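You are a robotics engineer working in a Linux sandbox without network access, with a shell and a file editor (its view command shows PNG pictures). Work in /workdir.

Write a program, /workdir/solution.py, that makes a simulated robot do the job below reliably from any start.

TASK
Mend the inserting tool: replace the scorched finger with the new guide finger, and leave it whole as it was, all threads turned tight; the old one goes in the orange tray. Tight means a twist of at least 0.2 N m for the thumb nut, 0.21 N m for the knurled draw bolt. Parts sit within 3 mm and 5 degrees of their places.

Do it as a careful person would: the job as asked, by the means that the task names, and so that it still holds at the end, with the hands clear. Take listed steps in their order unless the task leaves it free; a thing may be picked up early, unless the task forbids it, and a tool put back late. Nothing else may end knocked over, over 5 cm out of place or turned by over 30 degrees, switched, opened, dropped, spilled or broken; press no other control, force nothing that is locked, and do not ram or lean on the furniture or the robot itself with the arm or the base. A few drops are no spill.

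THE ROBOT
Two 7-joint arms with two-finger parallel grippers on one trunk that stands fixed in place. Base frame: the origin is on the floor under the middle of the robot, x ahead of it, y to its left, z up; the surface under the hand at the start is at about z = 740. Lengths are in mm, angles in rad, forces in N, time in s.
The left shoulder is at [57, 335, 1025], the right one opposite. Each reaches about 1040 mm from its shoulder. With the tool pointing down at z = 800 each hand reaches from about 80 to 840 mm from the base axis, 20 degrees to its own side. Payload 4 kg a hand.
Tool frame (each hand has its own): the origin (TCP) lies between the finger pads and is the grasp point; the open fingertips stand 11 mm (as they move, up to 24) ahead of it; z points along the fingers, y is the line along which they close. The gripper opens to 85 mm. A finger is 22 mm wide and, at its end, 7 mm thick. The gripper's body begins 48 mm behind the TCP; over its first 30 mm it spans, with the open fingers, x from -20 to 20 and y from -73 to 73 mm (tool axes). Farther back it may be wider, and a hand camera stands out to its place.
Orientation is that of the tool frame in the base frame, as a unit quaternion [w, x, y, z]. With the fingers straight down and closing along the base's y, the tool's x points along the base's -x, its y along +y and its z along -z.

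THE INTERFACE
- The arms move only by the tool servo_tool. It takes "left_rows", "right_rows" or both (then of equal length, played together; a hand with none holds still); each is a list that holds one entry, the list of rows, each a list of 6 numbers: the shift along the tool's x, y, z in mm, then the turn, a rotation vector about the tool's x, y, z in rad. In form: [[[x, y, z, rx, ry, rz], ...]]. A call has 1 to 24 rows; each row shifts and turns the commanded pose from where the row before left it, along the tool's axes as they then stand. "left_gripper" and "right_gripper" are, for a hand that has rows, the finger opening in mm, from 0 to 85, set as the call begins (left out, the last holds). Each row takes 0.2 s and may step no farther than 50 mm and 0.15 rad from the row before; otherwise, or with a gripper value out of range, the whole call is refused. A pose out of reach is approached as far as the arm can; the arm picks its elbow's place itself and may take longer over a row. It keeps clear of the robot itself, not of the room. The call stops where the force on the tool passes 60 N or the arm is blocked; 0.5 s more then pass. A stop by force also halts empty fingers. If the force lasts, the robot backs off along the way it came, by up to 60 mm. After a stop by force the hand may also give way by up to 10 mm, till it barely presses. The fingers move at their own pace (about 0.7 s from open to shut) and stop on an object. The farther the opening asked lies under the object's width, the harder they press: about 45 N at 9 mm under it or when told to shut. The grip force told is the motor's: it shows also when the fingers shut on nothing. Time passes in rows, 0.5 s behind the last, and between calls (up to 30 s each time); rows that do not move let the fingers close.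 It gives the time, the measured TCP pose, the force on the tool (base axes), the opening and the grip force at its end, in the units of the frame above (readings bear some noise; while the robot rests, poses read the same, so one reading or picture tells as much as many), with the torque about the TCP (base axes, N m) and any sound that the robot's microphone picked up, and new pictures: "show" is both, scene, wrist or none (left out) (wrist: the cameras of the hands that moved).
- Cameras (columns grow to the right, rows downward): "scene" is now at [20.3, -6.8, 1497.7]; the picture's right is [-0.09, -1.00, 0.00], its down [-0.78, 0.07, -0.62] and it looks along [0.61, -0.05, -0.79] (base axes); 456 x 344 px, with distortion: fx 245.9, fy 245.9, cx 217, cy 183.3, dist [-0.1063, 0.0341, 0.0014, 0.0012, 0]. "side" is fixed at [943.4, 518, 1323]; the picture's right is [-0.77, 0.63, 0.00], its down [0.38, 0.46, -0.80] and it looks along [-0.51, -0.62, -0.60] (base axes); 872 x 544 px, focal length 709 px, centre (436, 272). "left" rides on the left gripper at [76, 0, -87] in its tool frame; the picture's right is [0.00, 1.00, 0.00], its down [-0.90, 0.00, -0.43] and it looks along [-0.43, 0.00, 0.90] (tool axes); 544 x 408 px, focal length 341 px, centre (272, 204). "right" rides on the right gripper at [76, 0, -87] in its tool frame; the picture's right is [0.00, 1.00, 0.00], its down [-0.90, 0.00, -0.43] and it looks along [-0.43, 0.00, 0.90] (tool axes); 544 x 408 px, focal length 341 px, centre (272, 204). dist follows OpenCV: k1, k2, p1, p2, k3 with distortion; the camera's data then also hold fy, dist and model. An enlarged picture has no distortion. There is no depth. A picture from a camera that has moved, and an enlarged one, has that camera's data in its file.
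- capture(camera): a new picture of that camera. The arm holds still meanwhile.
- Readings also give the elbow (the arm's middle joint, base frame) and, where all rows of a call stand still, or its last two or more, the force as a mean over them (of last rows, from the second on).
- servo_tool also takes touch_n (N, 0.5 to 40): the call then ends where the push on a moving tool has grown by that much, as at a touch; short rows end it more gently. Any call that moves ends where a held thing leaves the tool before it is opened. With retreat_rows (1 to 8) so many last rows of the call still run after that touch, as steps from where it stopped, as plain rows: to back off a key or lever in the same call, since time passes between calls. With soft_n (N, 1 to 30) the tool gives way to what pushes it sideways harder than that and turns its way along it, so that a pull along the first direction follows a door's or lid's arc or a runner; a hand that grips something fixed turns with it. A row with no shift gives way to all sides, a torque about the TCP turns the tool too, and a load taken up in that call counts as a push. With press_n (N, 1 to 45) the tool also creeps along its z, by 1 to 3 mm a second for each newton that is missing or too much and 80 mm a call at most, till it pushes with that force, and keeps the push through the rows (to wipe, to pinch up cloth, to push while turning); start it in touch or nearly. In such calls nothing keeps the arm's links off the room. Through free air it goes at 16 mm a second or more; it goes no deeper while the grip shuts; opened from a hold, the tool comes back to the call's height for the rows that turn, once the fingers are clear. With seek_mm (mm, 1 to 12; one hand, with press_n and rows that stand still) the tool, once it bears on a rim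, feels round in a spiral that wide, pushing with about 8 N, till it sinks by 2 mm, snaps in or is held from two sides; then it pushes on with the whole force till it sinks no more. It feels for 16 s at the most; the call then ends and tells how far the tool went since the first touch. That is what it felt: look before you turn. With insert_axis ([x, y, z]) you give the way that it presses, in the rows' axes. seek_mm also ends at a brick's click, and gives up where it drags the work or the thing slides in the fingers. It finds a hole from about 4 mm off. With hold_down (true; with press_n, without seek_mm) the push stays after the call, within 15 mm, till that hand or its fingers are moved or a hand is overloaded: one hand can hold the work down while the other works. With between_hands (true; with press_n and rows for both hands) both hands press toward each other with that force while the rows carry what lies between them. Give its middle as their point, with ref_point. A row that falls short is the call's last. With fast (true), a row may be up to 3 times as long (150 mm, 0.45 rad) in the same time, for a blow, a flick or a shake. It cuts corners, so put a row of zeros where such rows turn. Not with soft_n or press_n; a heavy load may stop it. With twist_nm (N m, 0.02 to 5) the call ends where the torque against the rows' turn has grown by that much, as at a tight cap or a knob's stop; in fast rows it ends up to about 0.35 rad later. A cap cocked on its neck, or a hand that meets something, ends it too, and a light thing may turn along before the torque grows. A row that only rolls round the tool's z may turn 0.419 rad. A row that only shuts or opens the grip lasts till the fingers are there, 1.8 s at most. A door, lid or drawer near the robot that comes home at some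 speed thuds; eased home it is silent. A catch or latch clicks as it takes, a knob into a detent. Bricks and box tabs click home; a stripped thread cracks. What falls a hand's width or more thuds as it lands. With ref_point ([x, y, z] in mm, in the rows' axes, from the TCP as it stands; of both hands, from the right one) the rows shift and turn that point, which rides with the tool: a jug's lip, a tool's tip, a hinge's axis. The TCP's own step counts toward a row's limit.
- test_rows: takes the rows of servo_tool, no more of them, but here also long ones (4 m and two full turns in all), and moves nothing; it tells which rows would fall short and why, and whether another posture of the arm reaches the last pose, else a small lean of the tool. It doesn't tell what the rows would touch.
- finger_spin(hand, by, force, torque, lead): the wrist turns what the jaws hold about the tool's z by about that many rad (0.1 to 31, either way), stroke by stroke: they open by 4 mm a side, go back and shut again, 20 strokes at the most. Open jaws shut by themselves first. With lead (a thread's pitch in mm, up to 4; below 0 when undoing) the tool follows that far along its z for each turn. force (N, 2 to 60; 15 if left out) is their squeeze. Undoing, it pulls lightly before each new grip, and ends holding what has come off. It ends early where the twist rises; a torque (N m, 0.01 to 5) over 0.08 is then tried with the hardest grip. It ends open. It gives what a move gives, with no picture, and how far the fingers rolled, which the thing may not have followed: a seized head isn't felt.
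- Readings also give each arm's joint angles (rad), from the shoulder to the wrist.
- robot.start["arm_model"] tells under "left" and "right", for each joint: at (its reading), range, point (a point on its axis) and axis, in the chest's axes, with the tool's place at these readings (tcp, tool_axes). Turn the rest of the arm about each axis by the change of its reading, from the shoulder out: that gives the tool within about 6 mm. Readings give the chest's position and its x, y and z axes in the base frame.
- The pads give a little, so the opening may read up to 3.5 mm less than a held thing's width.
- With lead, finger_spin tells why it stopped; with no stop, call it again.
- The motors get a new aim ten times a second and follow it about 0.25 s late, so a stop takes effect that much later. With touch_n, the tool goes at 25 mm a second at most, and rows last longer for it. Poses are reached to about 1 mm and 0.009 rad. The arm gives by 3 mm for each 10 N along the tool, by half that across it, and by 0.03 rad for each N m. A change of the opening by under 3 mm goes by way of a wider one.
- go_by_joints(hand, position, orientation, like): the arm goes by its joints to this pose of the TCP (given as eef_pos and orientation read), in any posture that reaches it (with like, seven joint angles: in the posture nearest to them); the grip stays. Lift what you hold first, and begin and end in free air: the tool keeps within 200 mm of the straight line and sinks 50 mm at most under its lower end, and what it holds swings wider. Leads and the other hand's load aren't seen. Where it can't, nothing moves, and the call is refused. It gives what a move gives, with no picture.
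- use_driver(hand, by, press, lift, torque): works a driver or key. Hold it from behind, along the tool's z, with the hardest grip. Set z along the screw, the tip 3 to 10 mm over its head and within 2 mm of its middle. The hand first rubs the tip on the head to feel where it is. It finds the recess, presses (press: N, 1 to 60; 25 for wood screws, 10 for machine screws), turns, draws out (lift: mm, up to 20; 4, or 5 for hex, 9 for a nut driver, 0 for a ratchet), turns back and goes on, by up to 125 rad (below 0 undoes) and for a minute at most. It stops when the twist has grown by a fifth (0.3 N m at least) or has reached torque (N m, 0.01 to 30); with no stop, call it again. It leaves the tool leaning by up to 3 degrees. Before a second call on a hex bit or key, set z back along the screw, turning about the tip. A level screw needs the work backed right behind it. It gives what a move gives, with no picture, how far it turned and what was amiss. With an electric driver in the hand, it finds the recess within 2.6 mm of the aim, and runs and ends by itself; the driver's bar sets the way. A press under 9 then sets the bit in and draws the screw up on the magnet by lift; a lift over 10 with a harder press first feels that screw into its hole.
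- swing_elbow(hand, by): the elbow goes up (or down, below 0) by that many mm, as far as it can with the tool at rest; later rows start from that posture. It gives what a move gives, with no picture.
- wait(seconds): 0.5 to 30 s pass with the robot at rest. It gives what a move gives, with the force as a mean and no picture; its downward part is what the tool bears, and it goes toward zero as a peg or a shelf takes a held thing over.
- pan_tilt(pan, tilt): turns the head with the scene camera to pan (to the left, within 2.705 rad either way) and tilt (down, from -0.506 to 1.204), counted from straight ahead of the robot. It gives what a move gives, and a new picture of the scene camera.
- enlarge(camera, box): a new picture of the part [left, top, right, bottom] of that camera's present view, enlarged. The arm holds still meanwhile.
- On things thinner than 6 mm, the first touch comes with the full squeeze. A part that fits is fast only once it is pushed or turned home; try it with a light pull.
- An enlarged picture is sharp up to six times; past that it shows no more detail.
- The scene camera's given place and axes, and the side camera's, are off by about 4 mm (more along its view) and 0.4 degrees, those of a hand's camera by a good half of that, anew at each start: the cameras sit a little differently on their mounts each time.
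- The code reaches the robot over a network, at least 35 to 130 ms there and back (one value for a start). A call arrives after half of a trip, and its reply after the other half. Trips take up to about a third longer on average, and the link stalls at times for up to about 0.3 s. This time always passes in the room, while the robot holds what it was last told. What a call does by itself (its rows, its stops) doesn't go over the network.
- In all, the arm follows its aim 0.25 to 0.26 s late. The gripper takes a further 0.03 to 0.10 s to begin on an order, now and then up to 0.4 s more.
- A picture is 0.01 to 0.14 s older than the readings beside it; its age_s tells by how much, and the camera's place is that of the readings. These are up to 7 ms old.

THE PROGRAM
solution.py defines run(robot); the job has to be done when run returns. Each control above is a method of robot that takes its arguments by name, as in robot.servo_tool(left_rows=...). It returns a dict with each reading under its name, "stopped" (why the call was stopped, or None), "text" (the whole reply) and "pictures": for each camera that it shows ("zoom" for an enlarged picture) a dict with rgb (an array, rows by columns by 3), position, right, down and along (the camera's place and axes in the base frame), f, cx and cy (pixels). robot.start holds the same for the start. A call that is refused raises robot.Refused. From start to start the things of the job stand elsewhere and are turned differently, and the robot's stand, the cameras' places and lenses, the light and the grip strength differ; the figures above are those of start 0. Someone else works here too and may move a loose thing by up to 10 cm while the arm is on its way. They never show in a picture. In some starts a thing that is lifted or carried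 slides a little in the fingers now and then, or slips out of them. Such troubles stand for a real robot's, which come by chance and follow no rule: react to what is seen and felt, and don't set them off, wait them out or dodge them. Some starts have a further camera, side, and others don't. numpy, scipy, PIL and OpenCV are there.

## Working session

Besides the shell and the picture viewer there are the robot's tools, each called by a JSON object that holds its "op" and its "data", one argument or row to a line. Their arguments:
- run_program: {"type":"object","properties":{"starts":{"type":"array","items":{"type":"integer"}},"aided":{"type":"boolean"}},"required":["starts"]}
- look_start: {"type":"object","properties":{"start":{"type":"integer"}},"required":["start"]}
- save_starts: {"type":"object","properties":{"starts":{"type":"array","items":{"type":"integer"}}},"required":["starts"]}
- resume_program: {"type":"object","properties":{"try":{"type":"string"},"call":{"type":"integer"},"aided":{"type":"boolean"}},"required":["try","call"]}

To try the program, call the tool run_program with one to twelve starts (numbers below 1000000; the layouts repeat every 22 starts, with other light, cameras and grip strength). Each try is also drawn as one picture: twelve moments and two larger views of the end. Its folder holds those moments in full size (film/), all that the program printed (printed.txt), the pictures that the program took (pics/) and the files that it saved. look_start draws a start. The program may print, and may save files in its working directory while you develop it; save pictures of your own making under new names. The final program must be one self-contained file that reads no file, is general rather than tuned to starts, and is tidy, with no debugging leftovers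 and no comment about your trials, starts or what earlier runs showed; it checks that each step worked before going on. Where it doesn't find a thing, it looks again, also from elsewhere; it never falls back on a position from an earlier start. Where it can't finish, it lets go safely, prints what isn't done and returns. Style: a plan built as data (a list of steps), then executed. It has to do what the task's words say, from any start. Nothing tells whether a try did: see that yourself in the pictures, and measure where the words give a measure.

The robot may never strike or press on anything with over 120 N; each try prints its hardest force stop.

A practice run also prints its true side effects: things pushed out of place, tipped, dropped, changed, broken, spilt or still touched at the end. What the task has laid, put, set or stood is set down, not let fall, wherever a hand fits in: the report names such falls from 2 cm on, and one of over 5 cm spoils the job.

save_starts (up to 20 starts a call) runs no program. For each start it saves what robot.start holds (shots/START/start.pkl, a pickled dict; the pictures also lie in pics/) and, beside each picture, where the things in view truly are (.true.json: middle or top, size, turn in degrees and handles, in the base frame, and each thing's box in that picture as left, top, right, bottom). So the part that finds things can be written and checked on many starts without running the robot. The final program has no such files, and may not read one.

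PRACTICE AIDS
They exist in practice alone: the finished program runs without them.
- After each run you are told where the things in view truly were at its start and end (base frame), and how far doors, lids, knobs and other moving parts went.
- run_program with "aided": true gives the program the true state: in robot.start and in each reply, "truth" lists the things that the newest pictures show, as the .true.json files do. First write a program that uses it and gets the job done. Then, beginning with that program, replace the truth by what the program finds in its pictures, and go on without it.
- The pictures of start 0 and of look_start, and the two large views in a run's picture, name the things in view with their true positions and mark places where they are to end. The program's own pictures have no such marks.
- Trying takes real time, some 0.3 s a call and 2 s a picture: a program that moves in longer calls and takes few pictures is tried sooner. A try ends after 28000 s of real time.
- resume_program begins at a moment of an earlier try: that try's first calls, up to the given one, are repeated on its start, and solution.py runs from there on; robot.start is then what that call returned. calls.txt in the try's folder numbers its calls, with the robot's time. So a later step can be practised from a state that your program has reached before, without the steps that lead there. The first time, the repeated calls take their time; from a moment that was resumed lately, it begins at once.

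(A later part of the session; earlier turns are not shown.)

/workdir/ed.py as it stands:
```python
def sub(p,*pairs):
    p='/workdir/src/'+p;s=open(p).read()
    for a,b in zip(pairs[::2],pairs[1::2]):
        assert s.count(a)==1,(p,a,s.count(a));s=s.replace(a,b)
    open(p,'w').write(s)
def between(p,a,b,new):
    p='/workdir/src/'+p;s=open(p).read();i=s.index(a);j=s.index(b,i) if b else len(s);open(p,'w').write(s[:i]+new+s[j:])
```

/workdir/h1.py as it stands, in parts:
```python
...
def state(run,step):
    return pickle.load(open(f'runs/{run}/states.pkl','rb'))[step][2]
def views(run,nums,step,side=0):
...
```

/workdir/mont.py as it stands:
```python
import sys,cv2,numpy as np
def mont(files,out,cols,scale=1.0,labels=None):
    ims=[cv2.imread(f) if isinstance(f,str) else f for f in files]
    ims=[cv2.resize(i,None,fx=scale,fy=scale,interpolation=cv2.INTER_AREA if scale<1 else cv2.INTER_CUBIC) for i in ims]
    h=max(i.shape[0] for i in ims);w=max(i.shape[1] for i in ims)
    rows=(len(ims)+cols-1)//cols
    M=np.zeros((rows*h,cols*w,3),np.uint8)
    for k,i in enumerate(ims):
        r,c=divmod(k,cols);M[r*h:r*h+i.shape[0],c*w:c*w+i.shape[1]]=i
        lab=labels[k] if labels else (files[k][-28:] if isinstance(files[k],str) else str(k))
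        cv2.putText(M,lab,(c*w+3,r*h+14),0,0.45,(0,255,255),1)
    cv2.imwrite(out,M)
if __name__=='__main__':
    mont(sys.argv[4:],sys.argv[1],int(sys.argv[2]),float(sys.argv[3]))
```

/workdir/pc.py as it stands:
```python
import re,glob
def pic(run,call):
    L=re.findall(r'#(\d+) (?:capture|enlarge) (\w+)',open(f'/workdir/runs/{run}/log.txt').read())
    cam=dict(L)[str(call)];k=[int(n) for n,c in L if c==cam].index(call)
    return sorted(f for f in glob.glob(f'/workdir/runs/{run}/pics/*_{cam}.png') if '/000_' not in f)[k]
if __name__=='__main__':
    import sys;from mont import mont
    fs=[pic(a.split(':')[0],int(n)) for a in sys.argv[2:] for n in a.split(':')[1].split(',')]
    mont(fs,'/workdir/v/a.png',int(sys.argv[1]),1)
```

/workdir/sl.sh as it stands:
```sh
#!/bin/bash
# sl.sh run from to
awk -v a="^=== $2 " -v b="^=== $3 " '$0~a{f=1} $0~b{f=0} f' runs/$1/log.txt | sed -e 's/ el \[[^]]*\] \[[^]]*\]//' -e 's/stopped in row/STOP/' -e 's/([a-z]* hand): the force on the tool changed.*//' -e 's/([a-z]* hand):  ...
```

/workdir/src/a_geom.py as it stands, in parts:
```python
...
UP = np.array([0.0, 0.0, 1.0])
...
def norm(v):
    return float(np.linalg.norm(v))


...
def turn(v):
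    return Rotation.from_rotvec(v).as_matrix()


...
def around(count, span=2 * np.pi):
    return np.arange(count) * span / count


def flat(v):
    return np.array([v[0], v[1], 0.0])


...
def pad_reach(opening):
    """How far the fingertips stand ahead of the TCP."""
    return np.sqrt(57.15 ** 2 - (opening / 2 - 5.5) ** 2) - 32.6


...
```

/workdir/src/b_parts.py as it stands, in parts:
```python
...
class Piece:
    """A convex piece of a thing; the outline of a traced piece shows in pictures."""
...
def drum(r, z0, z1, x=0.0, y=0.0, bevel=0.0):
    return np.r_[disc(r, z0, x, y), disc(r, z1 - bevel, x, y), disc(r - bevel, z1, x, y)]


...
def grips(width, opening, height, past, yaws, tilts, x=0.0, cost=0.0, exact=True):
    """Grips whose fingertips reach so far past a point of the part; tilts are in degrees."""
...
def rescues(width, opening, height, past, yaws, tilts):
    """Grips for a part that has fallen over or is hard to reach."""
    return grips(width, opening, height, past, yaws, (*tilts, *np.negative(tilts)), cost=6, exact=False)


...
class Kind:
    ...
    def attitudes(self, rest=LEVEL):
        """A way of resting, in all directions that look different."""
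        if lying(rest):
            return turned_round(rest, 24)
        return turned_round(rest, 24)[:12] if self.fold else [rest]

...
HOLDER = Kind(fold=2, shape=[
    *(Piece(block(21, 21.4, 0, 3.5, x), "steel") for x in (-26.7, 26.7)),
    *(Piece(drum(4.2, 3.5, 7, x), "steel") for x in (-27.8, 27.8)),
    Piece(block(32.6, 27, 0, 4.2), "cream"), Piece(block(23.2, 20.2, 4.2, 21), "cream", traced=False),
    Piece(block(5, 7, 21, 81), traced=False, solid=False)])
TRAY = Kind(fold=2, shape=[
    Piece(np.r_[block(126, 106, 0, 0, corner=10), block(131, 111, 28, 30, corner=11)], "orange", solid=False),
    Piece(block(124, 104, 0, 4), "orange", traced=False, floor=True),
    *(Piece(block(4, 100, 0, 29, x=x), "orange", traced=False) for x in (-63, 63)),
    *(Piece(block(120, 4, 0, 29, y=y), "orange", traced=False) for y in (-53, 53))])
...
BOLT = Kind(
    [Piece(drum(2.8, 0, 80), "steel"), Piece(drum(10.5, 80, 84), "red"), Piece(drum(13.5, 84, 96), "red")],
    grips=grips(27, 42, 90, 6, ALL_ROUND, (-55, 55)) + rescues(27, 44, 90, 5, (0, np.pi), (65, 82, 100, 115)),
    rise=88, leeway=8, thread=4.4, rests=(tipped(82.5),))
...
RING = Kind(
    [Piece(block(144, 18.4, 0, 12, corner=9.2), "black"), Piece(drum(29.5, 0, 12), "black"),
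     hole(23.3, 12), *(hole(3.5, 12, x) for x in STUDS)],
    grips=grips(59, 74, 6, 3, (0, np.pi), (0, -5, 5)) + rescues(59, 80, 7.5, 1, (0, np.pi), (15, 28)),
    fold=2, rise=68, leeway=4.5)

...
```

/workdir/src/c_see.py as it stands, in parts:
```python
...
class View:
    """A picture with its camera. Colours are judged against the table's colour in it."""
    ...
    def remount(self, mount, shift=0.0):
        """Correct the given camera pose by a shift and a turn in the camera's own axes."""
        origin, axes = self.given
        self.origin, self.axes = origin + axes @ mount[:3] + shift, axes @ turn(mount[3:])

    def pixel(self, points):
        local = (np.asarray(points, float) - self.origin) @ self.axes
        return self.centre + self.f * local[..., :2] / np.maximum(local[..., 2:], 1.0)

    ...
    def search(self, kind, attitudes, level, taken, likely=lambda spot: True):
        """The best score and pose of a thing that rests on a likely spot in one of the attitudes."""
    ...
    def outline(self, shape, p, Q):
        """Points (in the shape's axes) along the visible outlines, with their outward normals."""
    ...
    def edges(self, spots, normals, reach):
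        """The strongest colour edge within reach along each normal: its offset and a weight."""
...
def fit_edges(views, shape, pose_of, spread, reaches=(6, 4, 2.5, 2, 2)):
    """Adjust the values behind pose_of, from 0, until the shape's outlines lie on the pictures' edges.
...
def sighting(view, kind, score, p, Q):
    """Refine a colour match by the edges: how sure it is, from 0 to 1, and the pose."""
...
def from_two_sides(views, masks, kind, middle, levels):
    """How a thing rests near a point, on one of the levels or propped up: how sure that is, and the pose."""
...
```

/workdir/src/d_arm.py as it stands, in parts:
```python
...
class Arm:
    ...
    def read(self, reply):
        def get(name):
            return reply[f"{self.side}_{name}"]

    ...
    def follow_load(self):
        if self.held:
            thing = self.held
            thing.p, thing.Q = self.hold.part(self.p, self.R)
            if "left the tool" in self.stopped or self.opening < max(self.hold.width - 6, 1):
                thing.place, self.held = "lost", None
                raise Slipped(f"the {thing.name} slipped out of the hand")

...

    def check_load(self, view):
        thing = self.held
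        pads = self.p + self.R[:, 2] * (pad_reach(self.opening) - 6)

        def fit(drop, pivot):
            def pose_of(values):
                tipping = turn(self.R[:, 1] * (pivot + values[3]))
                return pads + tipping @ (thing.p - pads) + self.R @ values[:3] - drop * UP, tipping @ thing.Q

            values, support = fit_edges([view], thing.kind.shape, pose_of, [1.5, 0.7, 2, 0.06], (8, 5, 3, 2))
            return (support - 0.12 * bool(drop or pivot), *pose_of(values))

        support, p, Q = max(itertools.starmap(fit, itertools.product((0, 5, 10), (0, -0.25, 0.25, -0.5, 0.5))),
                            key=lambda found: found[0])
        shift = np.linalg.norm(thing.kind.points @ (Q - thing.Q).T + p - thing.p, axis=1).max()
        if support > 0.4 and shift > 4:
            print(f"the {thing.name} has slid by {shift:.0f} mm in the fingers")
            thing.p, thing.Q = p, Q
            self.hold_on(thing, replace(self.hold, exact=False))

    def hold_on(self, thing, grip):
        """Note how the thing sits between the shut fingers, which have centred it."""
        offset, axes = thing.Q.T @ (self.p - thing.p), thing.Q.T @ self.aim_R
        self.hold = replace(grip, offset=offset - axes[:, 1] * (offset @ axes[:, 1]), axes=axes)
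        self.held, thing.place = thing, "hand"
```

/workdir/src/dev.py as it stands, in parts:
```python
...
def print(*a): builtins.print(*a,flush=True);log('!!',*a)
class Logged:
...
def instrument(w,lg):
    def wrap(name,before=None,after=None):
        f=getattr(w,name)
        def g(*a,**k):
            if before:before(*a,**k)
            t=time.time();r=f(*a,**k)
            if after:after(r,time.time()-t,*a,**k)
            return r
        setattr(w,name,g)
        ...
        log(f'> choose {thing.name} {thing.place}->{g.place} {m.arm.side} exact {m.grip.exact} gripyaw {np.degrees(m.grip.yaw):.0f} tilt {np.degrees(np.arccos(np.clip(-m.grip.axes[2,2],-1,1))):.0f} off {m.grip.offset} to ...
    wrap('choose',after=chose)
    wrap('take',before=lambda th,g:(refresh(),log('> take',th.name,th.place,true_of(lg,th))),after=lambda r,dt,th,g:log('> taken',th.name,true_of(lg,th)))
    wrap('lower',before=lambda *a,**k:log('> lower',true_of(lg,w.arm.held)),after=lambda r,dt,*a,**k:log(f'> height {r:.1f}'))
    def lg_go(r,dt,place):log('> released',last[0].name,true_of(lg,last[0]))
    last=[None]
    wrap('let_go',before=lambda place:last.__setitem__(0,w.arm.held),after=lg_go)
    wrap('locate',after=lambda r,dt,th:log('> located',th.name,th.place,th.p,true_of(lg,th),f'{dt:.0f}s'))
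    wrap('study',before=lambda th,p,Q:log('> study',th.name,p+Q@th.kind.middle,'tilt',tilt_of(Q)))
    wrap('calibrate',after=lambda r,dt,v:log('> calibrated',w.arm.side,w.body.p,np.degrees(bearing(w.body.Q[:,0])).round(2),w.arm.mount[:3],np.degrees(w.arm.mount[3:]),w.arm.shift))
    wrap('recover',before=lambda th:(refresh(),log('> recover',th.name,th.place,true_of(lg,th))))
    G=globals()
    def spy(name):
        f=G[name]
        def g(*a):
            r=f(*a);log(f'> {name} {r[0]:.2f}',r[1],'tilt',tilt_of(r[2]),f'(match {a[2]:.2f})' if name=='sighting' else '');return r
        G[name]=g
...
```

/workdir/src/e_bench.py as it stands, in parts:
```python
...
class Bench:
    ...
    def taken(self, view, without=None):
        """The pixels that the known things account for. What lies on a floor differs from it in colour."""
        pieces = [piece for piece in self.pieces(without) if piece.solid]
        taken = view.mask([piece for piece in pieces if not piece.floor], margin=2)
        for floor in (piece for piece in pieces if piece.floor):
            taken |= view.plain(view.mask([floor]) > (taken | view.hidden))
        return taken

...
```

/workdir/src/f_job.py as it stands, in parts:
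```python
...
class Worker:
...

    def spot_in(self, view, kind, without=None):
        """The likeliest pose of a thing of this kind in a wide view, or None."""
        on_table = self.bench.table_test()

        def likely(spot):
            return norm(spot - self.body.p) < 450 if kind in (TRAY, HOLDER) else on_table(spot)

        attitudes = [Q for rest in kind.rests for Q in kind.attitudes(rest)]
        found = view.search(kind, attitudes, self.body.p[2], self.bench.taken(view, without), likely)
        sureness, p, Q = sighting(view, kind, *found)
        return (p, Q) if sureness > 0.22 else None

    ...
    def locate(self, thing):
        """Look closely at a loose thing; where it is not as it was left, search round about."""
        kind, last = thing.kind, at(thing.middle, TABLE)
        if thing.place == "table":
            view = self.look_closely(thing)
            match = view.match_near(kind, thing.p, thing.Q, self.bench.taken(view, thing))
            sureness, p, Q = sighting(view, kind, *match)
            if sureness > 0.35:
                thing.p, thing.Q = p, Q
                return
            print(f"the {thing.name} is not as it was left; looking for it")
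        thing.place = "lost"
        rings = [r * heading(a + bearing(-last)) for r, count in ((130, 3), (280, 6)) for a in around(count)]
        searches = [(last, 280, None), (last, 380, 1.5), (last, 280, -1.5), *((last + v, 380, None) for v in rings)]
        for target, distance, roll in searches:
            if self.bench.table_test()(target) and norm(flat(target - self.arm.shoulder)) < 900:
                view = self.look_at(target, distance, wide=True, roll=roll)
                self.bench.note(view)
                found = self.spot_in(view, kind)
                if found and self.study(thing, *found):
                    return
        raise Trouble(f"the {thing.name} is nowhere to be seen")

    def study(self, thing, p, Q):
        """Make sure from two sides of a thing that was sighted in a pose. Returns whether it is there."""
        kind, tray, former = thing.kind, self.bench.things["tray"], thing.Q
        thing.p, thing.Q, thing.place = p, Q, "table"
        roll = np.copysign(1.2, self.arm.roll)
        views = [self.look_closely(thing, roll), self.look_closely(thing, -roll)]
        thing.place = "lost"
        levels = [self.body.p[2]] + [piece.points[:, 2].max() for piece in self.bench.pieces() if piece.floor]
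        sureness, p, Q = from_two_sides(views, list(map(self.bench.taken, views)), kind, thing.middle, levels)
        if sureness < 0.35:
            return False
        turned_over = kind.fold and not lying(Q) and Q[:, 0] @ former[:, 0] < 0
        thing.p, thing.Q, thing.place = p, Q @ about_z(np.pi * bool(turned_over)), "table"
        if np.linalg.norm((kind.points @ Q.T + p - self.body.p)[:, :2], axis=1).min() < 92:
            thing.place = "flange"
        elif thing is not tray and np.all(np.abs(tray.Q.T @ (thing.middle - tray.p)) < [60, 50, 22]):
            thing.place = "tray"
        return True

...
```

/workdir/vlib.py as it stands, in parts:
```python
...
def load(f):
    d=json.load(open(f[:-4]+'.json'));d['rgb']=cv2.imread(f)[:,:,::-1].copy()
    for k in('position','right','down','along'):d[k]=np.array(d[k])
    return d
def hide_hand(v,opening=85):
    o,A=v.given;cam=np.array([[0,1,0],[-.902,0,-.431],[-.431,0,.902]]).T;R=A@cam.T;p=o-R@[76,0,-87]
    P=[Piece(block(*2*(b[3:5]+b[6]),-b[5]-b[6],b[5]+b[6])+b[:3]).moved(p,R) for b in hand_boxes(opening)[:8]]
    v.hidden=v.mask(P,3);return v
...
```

```bash
cd /workdir && cat > vw.py <<'EOF'
"""helpers: view(run,call) with the run's calibration"""
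from vlib import *
from pc import pic
import pickle,re
def cal(run):
    S=pickle.load(open(f'runs/{run}/states.pkl','rb'));return S[max(S)][2]
def view(run,n):
    f=pic(run,n);m,t,s=cal(run)['arms'][int('right' in f)]
    v=hide_hand(View(load(f),t));v.remount(m,s);return v
def marks(v,kind,p,Q,scale=3,crop=600,reach=2):
    pts,n=v.outline(kind.shape,p,Q);px=v.pixel(pts@Q.T+p);off,w=v.edges(px,n,reach)
    im=cv2.resize((v.rgb[:,:,::-1]*255).astype(np.uint8),None,fx=scale,fy=scale,interpolation=cv2.INTER_CUBIC)
    for q,o,k in zip((px+.5)*scale-.5,off,w):cv2.circle(im,(int(round(q[0])),int(round(q[1]))),2,(0,int(255*k*(abs(o)<1.2)),int(255*(1-k*(abs(o)<1.2)))),-1)
    c=(v.pixel(p+Q@kind.middle)+.5)*scale
    return cv2.getRectSubPix(im,(crop,crop),(float(c[0]),float(c[1])))
EOF
grep -B1 -E "^> (sighting|from_two)" runs/033_start52/log.txt | grep -A1 -E "#(5[2-9][0-9]) capture" | cut -c1-100 | grep -v '^--' | head -30
cat > /tmp/t.py <<'EOF'
from vw import *
r='033_start52';ims=[]
V=[view(r,238),view(r,240)]
s,p,Q=from_two_sides(V,[v.hidden*0 for v in V],RING,np.array([642.3,76.6,744.2]),[738.2,751.8]);print(s,p)
ims+=[marks(v,RING,p,Q) for v in V]
log=open(f'runs/{r}/log.txt').read()
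for n in re.findall(r'#(\d+) capture left None\n> sighting 0.3\d \[4',log)[:6]:
    v=view(r,int(n));sc,p,Q=v.search(BOLT,BOLT.attitudes(BOLT.rests[0]),738.2,v.hidden*0);s,p,Q=sighting(v,BOLT,sc,p,Q);print(n,sc,s,p);ims.append(marks(v,BOLT,p,Q))
mont(ims[:6],'v/a.png',3,0.9)
EOF
PYTHONPATH=. python3 /tmp/t.py
```

```text
  #521 capture left None
> from_two_sides 0.28 [439.4 234.2 735.2] tilt 83 
  #523 capture left None
> sighting 0.35 [443.4 237.4 741.2] tilt 82 (match 0.62)
  #527 capture left None
> from_two_sides 0.31 [439.3 234.3 741.2] tilt 83 
  #529 capture left None
> sighting 0.36 [437.3 233.1 741.2] tilt 82 (match 0.63)
  #533 capture left None
> from_two_sides 0.32 [439.3 234.1 741.1] tilt 83 
  #535 capture left None
> sighting 0.31 [438.2 234.  741.2] tilt 82 (match 0.61)
  #539 capture left None
> from_two_sides 0.33 [439.4 234.3 741.2] tilt 83 
  #541 capture left None
> sighting 0.35 [437.  232.7 741.2] tilt 83 (match 0.58)
  #545 capture left None
> from_two_sides 0.31 [439.4 234.4 741.2] tilt 83 
  #547 capture left None
> sighting 0.31 [440.6 235.  741.2] tilt 82 (match 0.62)
  #551 capture left None
> from_two_sides 0.34 [439.4 234.2 741.2] tilt 83 
  #553 capture left None
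> sighting 0.37 [442.1 237.3 741.2] tilt 83 (match 0.51)
  #557 capture left None
> from_two_sides 0.31 [439.2 234.3 741.1] tilt 83 
  #559 capture left None
> sighting 0.41 [436.2 232.7 741.2] tilt 82 (match 0.47)
  #563 capture left None
> from_two_sides 0.38 [437.1 232.9 741.2] tilt 83 Traceback (most recent call last):
  File "/tmp/t.py", line 1, in <module>
    from vw import *
  File "/workdir/vw.py", line 2, in <module>
    from vlib import *
  File "/workdir/vlib.py", line 2, in <module>
    for _f in('a_geom','b_parts','c_see'):exec(open(f'/workdir/src/{_f}.py').read())
                                          ~~~~^^^^^^^^^^^^^^^^^^^^^^^^^^^^^^^^^^^^^^
  File "<string>", line 10, in <module>
ModuleNotFoundError: No module named 'cv2'
```

View /workdir/v/a.png

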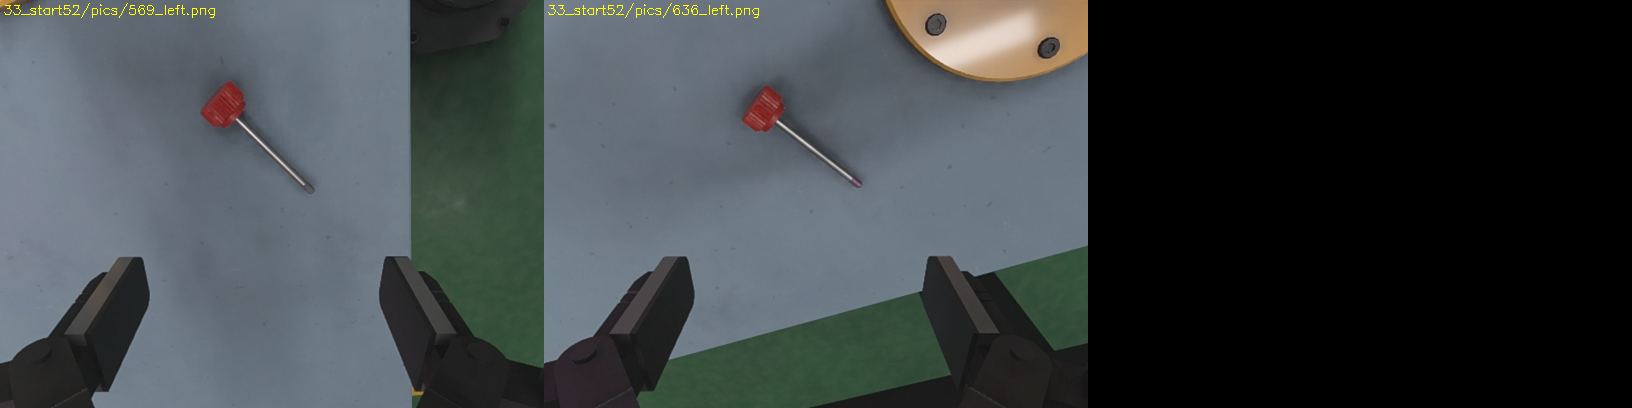

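```bash
cd /workdir && cp /tmp/t.py t3.py && python3 t3.py
```

```text
0.4880469936048504 [642.22  79.32 750.37]
515 0.6977818012237549 0.38616992713983006 [438.15 233.31 740.98]
517 0.6841715574264526 0.3520751836143689 [441.07 234.3  740.98]
523 0.6692537665367126 0.37691914286283024 [440.02 234.66 740.98]
529 0.672335684299469 0.3377079814142578 [437.92 232.7  740.98]
535 0.6298915147781372 0.3797949437357144 [438.37 233.43 740.98]
541 0.6107301712036133 0.36981173614413754 [437.53 232.44 740.98]
```

View /workdir/v/a.png

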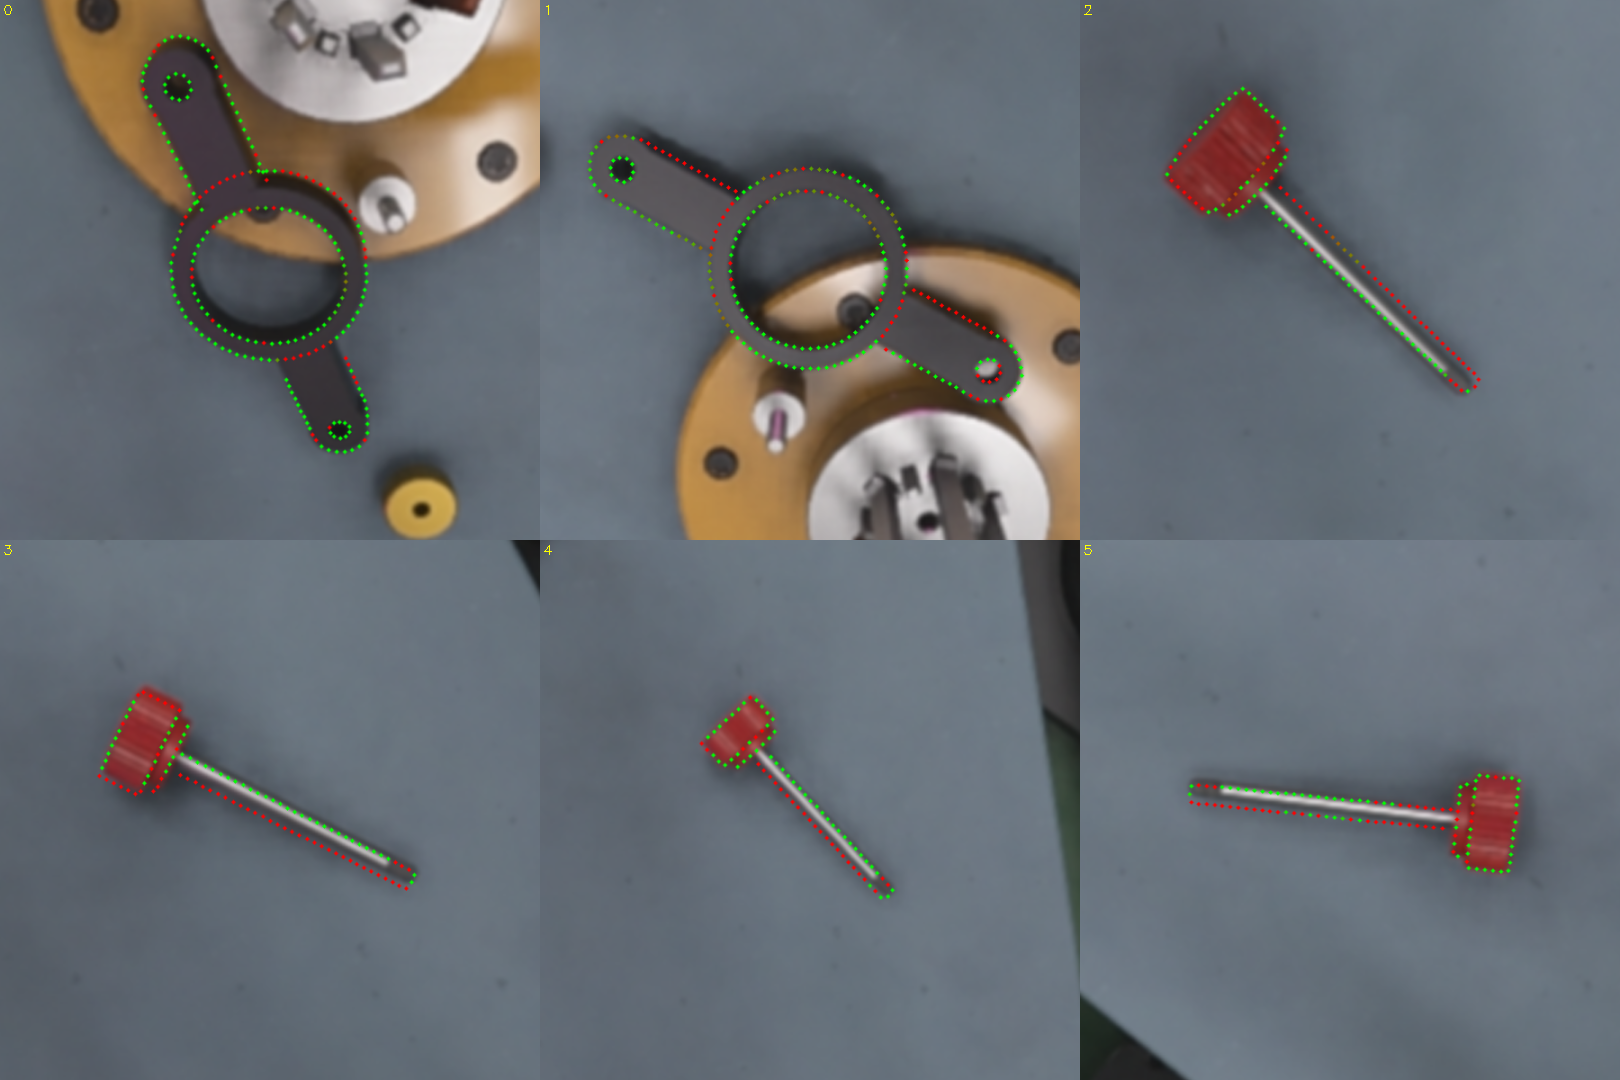

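```bash
cd /workdir && cat > /tmp/r6.py <<'EOF'
from ed import *
sub('b_parts.py','Piece(drum(2.8, 0, 80), "steel")','Piece(drum(2.1, 0, 80), "steel")',
'''    grips=grips(59, 74, 6, 3, (0, np.pi), (0, -5, 5)) + rescues(59, 80, 7.5, 1, (0, np.pi), (15, 28)),
''','''    grips=(grips(59, 74, 6, 3, (0, np.pi), (0, -5, 5))
           + rescues(59, 72, 7.5, 1, [a for a in around(18) if abs(np.sin(a)) < 0.7], (3, 15, 28))),
''')
between('d_arm.py','    def check_load','    def hold_on','''    def check_load(self, view):
        """Fit the held part to the view, as it was gripped and as it would be after sliding or tipping."""
        thing = self.held
        pads = self.p + self.R[:, 2] * (pad_reach(self.opening) - 6)

        def fit(drop, pivot):
            def pose_of(values):
                tipping = turn(self.R[:, 1] * (pivot + values[3]))
                return pads + tipping @ (thing.p - pads) + self.R @ values[:3] - drop * UP, tipping @ thing.Q

            values, support = fit_edges([view], thing.kind.shape, pose_of, [1.5, 0.7, 1.5, 0.05], (12, 8, 5, 4))
            p, Q = pose_of(values)
            shift = np.linalg.norm(thing.kind.points @ (Q - thing.Q).T + p - thing.p, axis=1).max()
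            return support - 0.01 * min(shift, 10) - 0.1 * bool(drop or pivot), shift, p, Q

        starts = itertools.product((0, 5, 10), (0, -0.25, 0.25, -0.5, 0.5))
        support, shift, p, Q = max(itertools.starmap(fit, starts), key=lambda found: found[0])
        if support > 0.3 and shift > 6.5 + len(thing.shunned):
            print(f"the {thing.name} has slid by {shift:.0f} mm in the fingers")
            thing.p, thing.Q, thing.shunned = p, Q, (*thing.shunned, self.hold.axes)
            self.hold_on(thing, replace(self.hold, exact=False))

''')
sub('f_job.py','            if sureness > 0.35:\n','            if sureness > 0.24:\n',
'''        for target, distance, roll in searches:
''','''        for i, (target, distance, roll) in enumerate(searches):
''',
'if found and self.study(thing, *found):','if found and self.study(thing, *found, needed=max(0.4 - 0.05 * i, 0.24)):',
'def study(self, thing, p, Q):','def study(self, thing, p, Q, needed):',
'if sureness < 0.35:','if sureness < needed:',
'return (p, Q) if sureness > 0.22 else None','return (p, Q) if sureness > (0.22 if kind in (TRAY, HOLDER) else 0.12) else None',
'def spot_in(self, view, kind, without=None):','def spot_in(self, view, kind):','self.bench.taken(view, without), likely)','self.bench.taken(view), likely)')
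sub('dev.py','before=lambda th,p,Q:log','before=lambda th,p,Q,needed:log')
EOF
python3 /tmp/r6.py; cat > sc.py <<'EOF'


import os
EVENTS={  # start: (name, goal of the step, share of the way at which it is let go)
 66:[('draw bolt','table',.4),('first nut','table',.15),('scorched finger','tray',.4),('guide cap','tool',.7)],
 67:[('guide cap','table',.45),('second nut','table',.5),('new finger','tool',.4),('draw bolt','tool',.6)],
 68:[('stripper','table',.4),('first nut','table',.3),('clamp ring','table',.25),('new finger','tool',.75),('stripper','tool',.6)],
 69:[('guide cap','table',.25),('stripper','table',.7),('scorched finger','tray',.2),('second nut','tool',.8),('first nut','tool',.6)],
 70:[('draw bolt','table',.2),('second nut','table',.25),('clamp ring','tool',.75),('stripper','tool',.85)],
 71:[('first nut','table',.6),('scorched finger','tray',.8),('new finger','tool',.15),('guide cap','tool',.9),('draw bolt','tool',.85)]}
def scenario(w,lg,wrap):
    m=[x for x in (os.getcwd(),) if 'start' in x]
    todo=list(EVENTS.get(int(m[0].split('start')[-1].split('/')[0]),[])) if m else [];now={}
    wrap('bring',before=lambda name,place:now.update(step=(name,place)))
    for a in w.arms:
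        def servo(poses,opening=None,a=a,f=a.servo,**k):
            ev=[e for e in todo if e[:2]==now.get('step')]
            if ev and a.held and not k:
                d=np.array([norm(flat(p-a.aim_p)) for p,R in poses])
                if d[-1]>60:
                    todo.remove(ev[0]);i=max(int(np.argmax(d>=ev[0][2]*d[-1])),1);f(poses[:i]);print('TEST drop',a.held.name,'at',a.held.middle)
                    h,a.held=a.held,None;f(poses[i:i+1],min(a.opening+9,85));f([(a.aim_p,a.aim_R)],0);a.held=h;a.follow_load()
            return f(poses,opening,**k)
        a.servo=servo
EOF
python3 mk.py sc.py && python3 mock.py 3
```

```text
done 777.2 448 {'draw bolt': 32, 'first nut': 41, 'second nut': 41}
layout 3 OK
```

{"op": "run_program", "data": {
  "starts": [66,67,68,69,70,71],
  "aided": true
}}

```text
start 66: the program ran to its end; ended at 205 s after 102 calls; force stops 0; side effects: it bolt on the floor; picture: runs/034_start66/film.png
truly, at the start (base frame, mm): guide finger middle [605.0, 80.0, 797.0], turned -90.0 degrees; guide finger middle [622.0, 90.0, 797.0], turned -30.0 degrees; guide finger middle [665.0, -110.0, 783.0], turned -90.0 degrees; guide finger middle [588.0, 90.0, 797.0], turned -150.0 degrees; clamp ring middle [605.0, 100.0, 784.0], turned -90.0 degrees; bronze stripper middle [605.0, 100.0, 814.0], turned -90.0 degrees; guide cap middle [605.0, 100.0, 839.0], turned -90.0 degrees; thumb nut middle [605.0, 162.0, 798.0], turned -90.0 degrees; thumb nut middle [605.0, 38.0, 799.0], turned -90.0 degrees; knurled draw bolt middle [605.0, 100.0, 818.0], turned -90.0 degrees; scorched finger middle [588.0, 110.0, 797.0], turned 150.0 degrees; orange tray top [564.0, -111.0, 744.0], turned -5.0 degrees; orange tray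 middle [564.0, -111.0, 755.0], turned -5.0 degrees; inserting tool leaflet middle [814.0, 69.0, 873.0], turned -83.0 degrees
truly, at the end (base frame, mm): guide finger middle [623.0, 110.0, 797.0], turned 30.0 degrees; guide finger middle [665.0, -110.0, 783.0], turned -90.0 degrees; clamp ring middle [605.0, 100.0, 784.0], turned -90.0 degrees; bronze stripper middle [605.0, 100.0, 814.0], turned -89.0 degrees; guide cap middle [605.0, 100.0, 839.0], turned -90.0 degrees; thumb nut middle [605.0, 162.0, 798.0], turned -90.0 degrees; thumb nut middle [605.0, 38.0, 799.0], turned -90.0 degrees; orange tray top [564.0, -111.0, 744.0], turned -5.0 degrees
TEST drop draw bolt at [540.3 167.4 890. ]
the draw bolt slipped out of the hand; trying again
FAILED step 3 bring ['draw bolt', 'table'] call 99: Trouble the draw bolt is nowhere to be seen

start 67: the program ran to its end; ended at 609 s after 299 calls; force stops 0; side effects: none; picture: runs/034_start67/film.png
truly, at the start (base frame, mm): guide finger middle [555.0, 30.0, 797.0], turned -90.0 degrees; guide finger middle [572.0, 40.0, 797.0], turned -30.0 degrees; guide finger middle [572.0, 60.0, 797.0], turned 30.0 degrees; guide finger middle [555.0, 70.0, 797.0], turned 90.0 degrees; guide finger middle [615.0, -160.0, 783.0], turned -90.0 degrees; guide finger middle [538.0, 40.0, 797.0], turned -150.0 degrees; clamp ring middle [555.0, 50.0, 784.0], turned -90.0 degrees; bronze stripper middle [555.0, 50.0, 814.0], turned -90.0 degrees; guide cap middle [555.0, 50.0, 839.0], turned -90.0 degrees; thumb nut middle [555.0, 112.0, 798.0], turned -90.0 degrees; thumb nut middle [555.0, -12.0, 799.0], turned -90.0 degrees; knurled draw bolt middle [555.0, 50.0, 818.0], turned -90.0 degrees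; scorched finger middle [538.0, 60.0, 797.0], turned 150.0 degrees; orange tray top [500.0, -93.0, 744.0], turned -10.0 degrees; orange tray middle [500.0, -93.0, 755.0], turned -10.0 degrees; inserting tool leaflet middle [776.0, 27.0, 873.0], turned -78.0 degrees
truly, at the end (base frame, mm): guide finger middle [555.0, 30.0, 797.0], turned -90.0 degrees; guide finger middle [572.0, 40.0, 797.0], turned -30.0 degrees; guide finger middle [572.0, 60.0, 797.0], turned 30.0 degrees; guide finger middle [555.0, 70.0, 797.0], turned 90.0 degrees; guide finger middle [638.0, -54.0, 744.0], turned -54.0 degrees; guide finger middle [538.0, 40.0, 797.0], turned -150.0 degrees; clamp ring middle [571.0, 367.0, 746.0], turned -30.0 degrees; bronze stripper middle [471.0, 147.0, 776.0], turned -136.0 degrees; guide cap middle [392.0, 46.0, 750.0], turned -90.0 degrees; thumb nut middle [569.0, 241.0, 748.0], turned -173.0 degrees; thumb nut middle [391.0, -34.0, 748.0], turned 33.0 degrees; knurled draw bolt middle [471.0, 208.0, 749.0], turned 131.0 degrees; scorched finger middle [494.0, -99.0, 747.0], turned 135.0 degrees; orange tray top [500.0, -93.0, 744.0], turned -10.0 degrees; through screw middle [515.0, 607.0, 784.0], turned -90.0 degrees; through screw middle [515.0, 633.0, 784.0], turned -90.0 degrees
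TEST drop guide cap at [487.5  60.  859.1]
the guide cap slipped out of the hand; trying again
TEST drop second nut at [552.3 206.5 828. ]
the second nut slipped out of the hand; trying again
TEST drop new finger at [585.6 -77.  874.2]
the new finger slipped out of the hand; trying again
FAILED step 13 bring ['new finger', 'tool'] call 296: Trouble neither hand can move the new finger

start 68: the program ran to its end; ended at 432 s after 217 calls; force stops 0; side effects: none; picture: runs/034_start68/film.png
truly, at the start (base frame, mm): guide finger middle [455.0, 630.0, 797.0], turned -90.0 degrees; guide finger middle [472.0, 640.0, 797.0], turned -30.0 degrees; guide finger middle [515.0, 440.0, 783.0], turned -90.0 degrees; guide finger middle [438.0, 640.0, 797.0], turned -150.0 degrees; clamp ring middle [455.0, 650.0, 784.0], turned -90.0 degrees; bronze stripper middle [455.0, 650.0, 814.0], turned -90.0 degrees; guide cap middle [455.0, 650.0, 839.0], turned -90.0 degrees; thumb nut middle [455.0, 712.0, 798.0], turned -90.0 degrees; thumb nut middle [455.0, 588.0, 799.0], turned -90.0 degrees; knurled draw bolt middle [455.0, 650.0, 818.0], turned -90.0 degrees; scorched finger middle [438.0, 660.0, 797.0], turned 150.0 degrees; orange tray top [385.0, 330.0, 744.0], turned -90.0 degrees; orange tray middle [385.0, 330.0, 755.0], turned -90.0 degrees; inserting tool leaflet middle [722.0, 699.0, 873.0], turned -96.0 degrees
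truly, at the end (base frame, mm): guide finger middle [455.0, 630.0, 797.0], turned -90.0 degrees; guide finger middle [473.0, 640.0, 797.0], turned -30.0 degrees; guide finger middle [473.0, 660.0, 797.0], turned 30.0 degrees; guide finger middle [455.0, 670.0, 797.0], turned 90.0 degrees; guide finger middle [515.0, 440.0, 783.0], turned -90.0 degrees; guide finger middle [438.0, 640.0, 797.0], turned -150.0 degrees; clamp ring middle [455.0, 650.0, 784.0], turned -90.0 degrees; thumb nut middle [455.0, 712.0, 798.0], turned -90.0 degrees; thumb nut middle [412.0, 404.0, 753.0], turned -166.0 degrees; scorched finger middle [438.0, 660.0, 797.0], turned 150.0 degrees; orange tray top [383.0, 328.0, 744.0], turned -90.0 degrees; orange tray middle [383.0, 328.0, 755.0], turned -90.0 degrees
the stripper slipped out of the hand; trying again
TEST drop stripper at [410.  654.4 877.3]
the stripper slipped out of the hand; trying again
TEST drop first nut at [455.3 568.1 828.7]
MOVED orange tray [385.0, 330.0, 755.0] [383.0, 328.0, 755.0] by call 153
the first nut slipped out of the hand; trying again
FAILED step 7 bring ['first nut', 'table'] call 214: Trouble the first nut is nowhere to be seen

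start 69: the program ran to its end; ended at 708 s after 388 calls; force stops 0; side effects: it worn was dropped, not set down; picture: runs/034_start69/film.png
truly, at the start (base frame, mm): guide finger middle [455.0, 630.0, 797.0], turned -90.0 degrees; guide finger middle [472.0, 640.0, 797.0], turned -30.0 degrees; guide finger middle [515.0, 440.0, 783.0], turned -90.0 degrees; guide finger middle [438.0, 640.0, 797.0], turned -150.0 degrees; clamp ring middle [455.0, 650.0, 784.0], turned -90.0 degrees; bronze stripper middle [455.0, 650.0, 814.0], turned -90.0 degrees; guide cap middle [455.0, 650.0, 839.0], turned -90.0 degrees; thumb nut middle [455.0, 712.0, 798.0], turned -90.0 degrees; thumb nut middle [455.0, 588.0, 799.0], turned -90.0 degrees; knurled draw bolt middle [455.0, 650.0, 818.0], turned -90.0 degrees; orange tray top [385.0, 330.0, 744.0], turned -90.0 degrees; inserting tool leaflet middle [656.0, 640.0, 873.0], turned -89.0 degrees; orange tray middle [385.0, 330.0, 755.0], turned -90.0 degrees
truly, at the end (base frame, mm): guide finger middle [455.0, 630.0, 797.0], turned -90.0 degrees; guide finger middle [472.0, 640.0, 797.0], turned -30.0 degrees; guide finger middle [515.0, 440.0, 783.0], turned -90.0 degrees; guide finger middle [438.0, 640.0, 797.0], turned -150.0 degrees; clamp ring middle [443.0, 911.0, 746.0], turned -60.0 degrees; bronze stripper middle [399.0, 812.0, 776.0], turned -98.0 degrees; guide cap middle [305.0, 892.0, 751.0], turned -9.0 degrees; thumb nut middle [360.0, 753.0, 748.0], turned 78.0 degrees; thumb nut middle [441.0, 513.0, 748.0], turned 33.0 degrees; knurled draw bolt middle [297.0, 713.0, 749.0], turned -179.0 degrees; scorched finger middle [440.0, 550.0, 744.0], turned 160.0 degrees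; orange tray top [385.0, 330.0, 744.0], turned -90.0 degrees; orange tray middle [385.0, 330.0, 755.0], turned -90.0 degrees
TEST drop guide cap at [437.4 690.4 865.5]
the guide cap slipped out of the hand; trying again
TEST drop stripper at [421.6 752.3 874.2]
the stripper slipped out of the hand; trying again
TEST drop scorched finger at [427.4 593.5 885. ]
the scorched finger slipped out of the hand; trying again
the fingers did not find the scorched finger; trying again
the fingers did not find the scorched finger; trying again
the fingers did not find the scorched finger; trying again
the fingers did not find the scorched finger; trying again
the fingers did not find the scorched finger; trying again
the fingers did not find the scorched finger; trying again
the fingers did not find the scorched finger; trying again
the fingers did not find the scorched finger; trying again
FAILED step 12 bring ['scorched finger', 'tray'] call 385: Trouble the scorched finger could not be brought to the tray

start 70: the program ran to its end; ended at 200 s after 95 calls; force stops 0; side effects: it bolt on the floor; picture: runs/034_start70/film.png
truly, at the start (base frame, mm): guide finger middle [696.0, 53.0, 797.0], turned -135.0 degrees; guide finger middle [730.0, 62.0, 797.0], turned -15.0 degrees; guide finger middle [725.0, 81.0, 797.0], turned 45.0 degrees; guide finger middle [605.0, -124.0, 783.0], turned -135.0 degrees; guide finger middle [691.0, 72.0, 797.0], turned 165.0 degrees; clamp ring middle [711.0, 67.0, 784.0], turned -135.0 degrees; bronze stripper middle [711.0, 67.0, 814.0], turned -135.0 degrees; guide cap middle [711.0, 67.0, 839.0], turned -135.0 degrees; thumb nut middle [755.0, 111.0, 798.0], turned -135.0 degrees; thumb nut middle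 [667.0, 23.0, 799.0], turned -135.0 degrees; knurled draw bolt middle [711.0, 67.0, 818.0], turned -135.0 degrees; scorched finger middle [705.0, 86.0, 797.0], turned 105.0 degrees; orange tray top [435.0, -110.0, 744.0], turned -135.0 degrees; orange tray middle [435.0, -110.0, 755.0], turned -135.0 degrees
truly, at the end (base frame, mm): guide finger middle [730.0, 62.0, 797.0], turned -15.0 degrees; guide finger middle [725.0, 81.0, 797.0], turned 45.0 degrees; guide finger middle [691.0, 72.0, 797.0], turned 165.0 degrees; clamp ring middle [711.0, 67.0, 784.0], turned -135.0 degrees; bronze stripper middle [711.0, 67.0, 814.0], turned -135.0 degrees; guide cap middle [711.0, 67.0, 839.0], turned -135.0 degrees; thumb nut middle [755.0, 111.0, 798.0], turned -135.0 degrees; thumb nut middle [667.0, 23.0, 799.0], turned -135.0 degrees; knurled draw bolt middle [535.0, 77.0, 9.0], turned -136.0 degrees; scorched finger middle [705.0, 87.0, 797.0], turned 105.0 degrees; orange tray top [435.0, -110.0, 744.0], turned -135.0 degrees
TEST drop draw bolt at [681.4  88.1 897.4]
the draw bolt slipped out of the hand; trying again
FAILED step 3 bring ['draw bolt', 'table'] call 92: Trouble the draw bolt is nowhere to be seen

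start 71: the program ran to its end; ended at 1468 s after 800 calls; force stops 0; side effects: none; picture: runs/034_start71/film.png
truly, at the start (base frame, mm): guide finger middle [730.0, 62.0, 797.0], turned -15.0 degrees; guide finger middle [725.0, 81.0, 797.0], turned 45.0 degrees; guide finger middle [605.0, -124.0, 783.0], turned -135.0 degrees; guide finger middle [691.0, 72.0, 797.0], turned 165.0 degrees; clamp ring middle [711.0, 67.0, 784.0], turned -135.0 degrees; bronze stripper middle [711.0, 67.0, 814.0], turned -135.0 degrees; guide cap middle [711.0, 67.0, 839.0], turned -135.0 degrees; thumb nut middle [755.0, 111.0, 798.0], turned -135.0 degrees; thumb nut middle [667.0, 23.0, 799.0], turned -135.0 degrees; knurled draw bolt middle [711.0, 67.0, 818.0], turned -135.0 degrees; scorched finger middle [705.0, 86.0, 797.0], turned 105.0 degrees; orange tray top [435.0, -110.0, 744.0], turned -135.0 degrees; orange tray middle [435.0, -110.0, 755.0], turned -135.0 degrees
truly, at the end (base frame, mm): guide finger middle [696.0, 52.0, 797.0], turned -135.0 degrees; guide finger middle [716.0, 47.0, 797.0], turned -76.0 degrees; guide finger middle [731.0, 62.0, 797.0], turned -15.0 degrees; guide finger middle [725.0, 82.0, 797.0], turned 45.0 degrees; guide finger middle [705.0, 87.0, 797.0], turned 104.0 degrees; guide finger middle [691.0, 72.0, 797.0], turned 165.0 degrees; clamp ring middle [710.0, 67.0, 784.0], turned -136.0 degrees; bronze stripper middle [711.0, 67.0, 814.0], turned -135.0 degrees; guide cap middle [727.0, 279.0, 751.0], turned -82.0 degrees; thumb nut middle [755.0, 111.0, 798.0], turned 144.0 degrees; thumb nut middle [667.0, 23.0, 798.0], turned 52.0 degrees; knurled draw bolt middle [582.0, 162.0, 749.0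], turned 136.0 degrees; scorched finger middle [438.0, -108.0, 747.0], turned -67.0 degrees; orange tray top [435.0, -110.0, 744.0], turned -135.0 degrees
TEST drop first nut at [628.9   0.1 827.6]
the first nut slipped out of the hand; trying again
TEST drop scorched finger at [492.2 -67.3 902.5]
the scorched finger slipped out of the hand; trying again
the scorched finger slipped out of the hand; trying again
TEST drop new finger at [617.5 -97.2 854.9]
the new finger slipped out of the hand; trying again
the fingers did not find the new finger; trying again
the new finger slipped out of the hand; trying again
the new finger slipped out of the hand; trying again
TEST drop guide cap at [712.5  87.3 880.3]
the guide cap slipped out of the hand; trying again
the fingers did not find the guide cap; trying again
the fingers did not find the guide cap; trying again
the guide cap does not go in; gripping it anew
the guide cap has slid by 27 mm in the fingers
the guide cap has slid by 35 mm in the fingers
the guide cap has slid by 18 mm in the fingers
FAILED step 20 bring ['guide cap', 'tool'] call 779: Trouble the guide cap could not be brought to the tool
the guide cap has slid by 11 mm in the fingers
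the place for the guide cap is not as it was; choosing anew
the guide cap slipped out of the hand; trying again
```

```bash
cd /workdir && ./sl.sh 034_start67 13 14 215 | grep -E '^[>!=]' | tail -8; echo; ./sl.sh 034_start69 12 13 215 | sed -n '/TEST/,$p' | head -42 | cut -c1-200
```

```text
!! TEST drop new finger at [585.6 -77.  874.2]
!! the new finger slipped out of the hand; trying again
> recover new finger lost TRUE-belief [-25.1  92.8 -77.9] at [555.0, 30.0, 797.0] yaw -90.0 (belief -142) tilt 0 (belief 6)
> sighting 0.29 [704.7 -83.5 745.8] tilt 93 (match 0.58)
> study new finger [ 713.4 -121.2  743.6] tilt 93
> from_two_sides 0.41 [ 714.6 -135.6  746.7] tilt 90 
> located new finger table [ 714.6 -135.6  746.7] TRUE-belief [-68.6  43.7  -2.6] at [638.0, -54.0, 744.0] yaw -54.0 (belief -168) tilt 93 (belief 90) 8s
!! FAILED step 13 bring ['new finger', 'tool'] call 296: Trouble neither hand can move the new finger

!! TEST drop scorched finger at [427.4 593.5 885. ]
  #263 [538.6] l rows=1 gripp=15.9: [419.4 575.5 926.6] lean [ 5.4 -3. ] y-49 F [-0.5  0.1  0. ] T -0.02 op 16.1 0 j7 1.8 heard: thud
  #264 [539.6] l rows=1 gripp=0.0: [419.4 575.6 926.6] lean [ 5.4 -3. ] y-49 F [0.2 0.  0. ] T 0.0 op 0.0 31 j7 1.8
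!! the scorched finger slipped out of the hand; trying again
  #265 capture side None
> recover scorched finger lost TRUE-belief [  14.6  -20.8 -145.5] at [440.0, 550.0, 744.0] yaw 160.0 (belief 132) tilt 93 (belief 3)
  #266 [540.7] l rows=1 gripp=17.0: [419.4 575.6 926.6] lean [ 5.4 -3. ] y-49 F [ 0.1 -0.1 -0.2] T 0.01 op 16.8 0 j7 1.8
  #267 [541.9] l rows=3: [419.1 574.  960.7] lean [ 5.5 -2.9] y-49 F [ 0.   0.  -0.2] T -0.02 op 16.8 0 j7 1.7
  #268 [543.5] l rows=4 gripp=85.0: [404.  606.8 911. ] lean [  9.2 -16.2] y-60 F [-0.7 -0.5 -1.1] T -0.02 op 85.3 0 j7 2.2
  #269 capture left None
> sighting 0.51 [474.7 537.9 745.4] tilt 93 (match 0.63)
> study scorched finger [438.4 551.3 743.1] tilt 93
  #270 [545.4] l rows=4 gripp=85.0: [429.5 565.4 868.8] lean [0.1 0.1] y-60 F [-0.6  1.   0.1] T 0.02 op 85.3 0 j7 1.8
  #271 capture left None
  #272 [550.2] l rows=20 gripp=85.0: [434.4 536.1 868.6] lean [0.  0.2] y80 F [-0.1 -0.9 -0.2] T 0.01 op 85.3 0 j7 -0.3
  #273 capture left None
> from_two_sides 0.55 [404.7 564.2 746.9] tilt 92 
> located scorched finger table [404.7 564.2 746.9] TRUE-belief [-0.9 -0.5 -1.4] at [440.0, 550.0, 744.0] yaw 160.0 (belief 69) tilt 93 (belief 92) 5s
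> choose scorched finger table->tray left exact False gripyaw -90 tilt 90 off [-0.  22.5 48. ] to [413.2 358.9 744. ] yaw -45 tilt 70 posture [254.9   0.8   0.5] [323.4   0.8   2.3] 0.1s
  #274 [553.1] l rows=9 gripp=85.0: [425.9 545.  871.9] lean [-0.2  0.2] y20 F [ 0.6  0.2 -0.6] T 0.01 op 85.3 0 j7 0.6
  #275 capture left None
> sighting 0.34 [405.1 563.2 746.9] tilt 92 (match 0.77)
> located scorched finger table [405.1 563.2 746.9] TRUE-belief [-1.4  0.4 -1.4] at [440.0, 550.0, 744.0] yaw 160.0 (belief 70) tilt 93 (belief 92) 2s
> choose scorched finger table->tray left exact False gripyaw -90 tilt 90 off [-0.  22.5 48. ] to [413.2 358.9 744. ] yaw -45 tilt 70 posture [254.9   0.8   0.5] [323.4   0.8   2.3] 0.1s
  #276 capture side None
> take scorched finger table TRUE-belief [-1.4  0.4 -1.4] at [440.0, 550.0, 744.0] yaw 160.0 (belief 70) tilt 93 (belief 92)
  #277 [555.7] l rows=8 gripp=20.0: [452.1 547.5 802.2] lean [-3.9 -4. ] y-21 F [-0.1 -0.5  0.2] T 0.01 op 19.9 0 j7 1.2
  #278 [557.6] l rows=7 touch=5: [452.9 547.8 779.4] lean [-3.8 -3.8] y-21 F [-0.2 -0.7  0.4] T -0.02 op 19.9 0 j7 1.3 STOP 7 
  #279 [558.4] l rows=1 gripp=20.0: [452.9 547.8 779.5] lean [-3.9 -4. ] y-21 F [0.  0.  0.5] T 0.0 op 19.9 0 j7 1.3
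  #280 [559.6] l rows=3: [451.4 547.3 813.9] lean [-3.9 -4. ] y-21 F [-0.1 -0.4  0.4] T 0.02 op 19.9 0 j7 1.2
!! the fingers did not find the scorched finger; trying again
  #281 [560.5] l rows=1: [451.5 547.6 829. ] lean [-3.9 -4. ] y-21 F [-0.6  0.3  0.4] T 0.0 op 19.9 0 j7 1.2
  #282 [562.6] l rows=7 gripp=85.0: [420.3 587.4 913.5] lean [  9.1 -16.3] y-60 F [ 0.3  0.3 -0.4] T 0.03 op 85.0 0 j7 2.1
  #283 capture left None
> sighting 0.36 [403.9 563.2 742.2] tilt 90 (match 0.77)
> study scorched finger [440.2 549.6 742.2] tilt 90
  #284 [564.7] l rows=4 gripp=85.0: [432.9 564.2 867.9] lean [-0.1 -0.2] y-60 F [0.2 0.5 0. ] T -0.02 op 85.0 0 j7 1.8
  #285 capture left None
  #286 [569.5] l rows=20 gripp=85.0: [437.5 535.9 867. ] lean [ 0.1 -0.1] y80 F [-1.   1.  -0.1] T 0.03 op 85.0 0 j7 -0.3
  #287 capture left None
> from_two_sides 0.54 [404.2 563.5 744.5] tilt 90 
> located scorched finger table [404.2 563.5 744.5] TRUE-belief [-0.7 -0.3 -0.5] at [440.0, 550.0, 744.0] yaw 160.0 (belief 70) tilt 93 (belief 90) 6s
```

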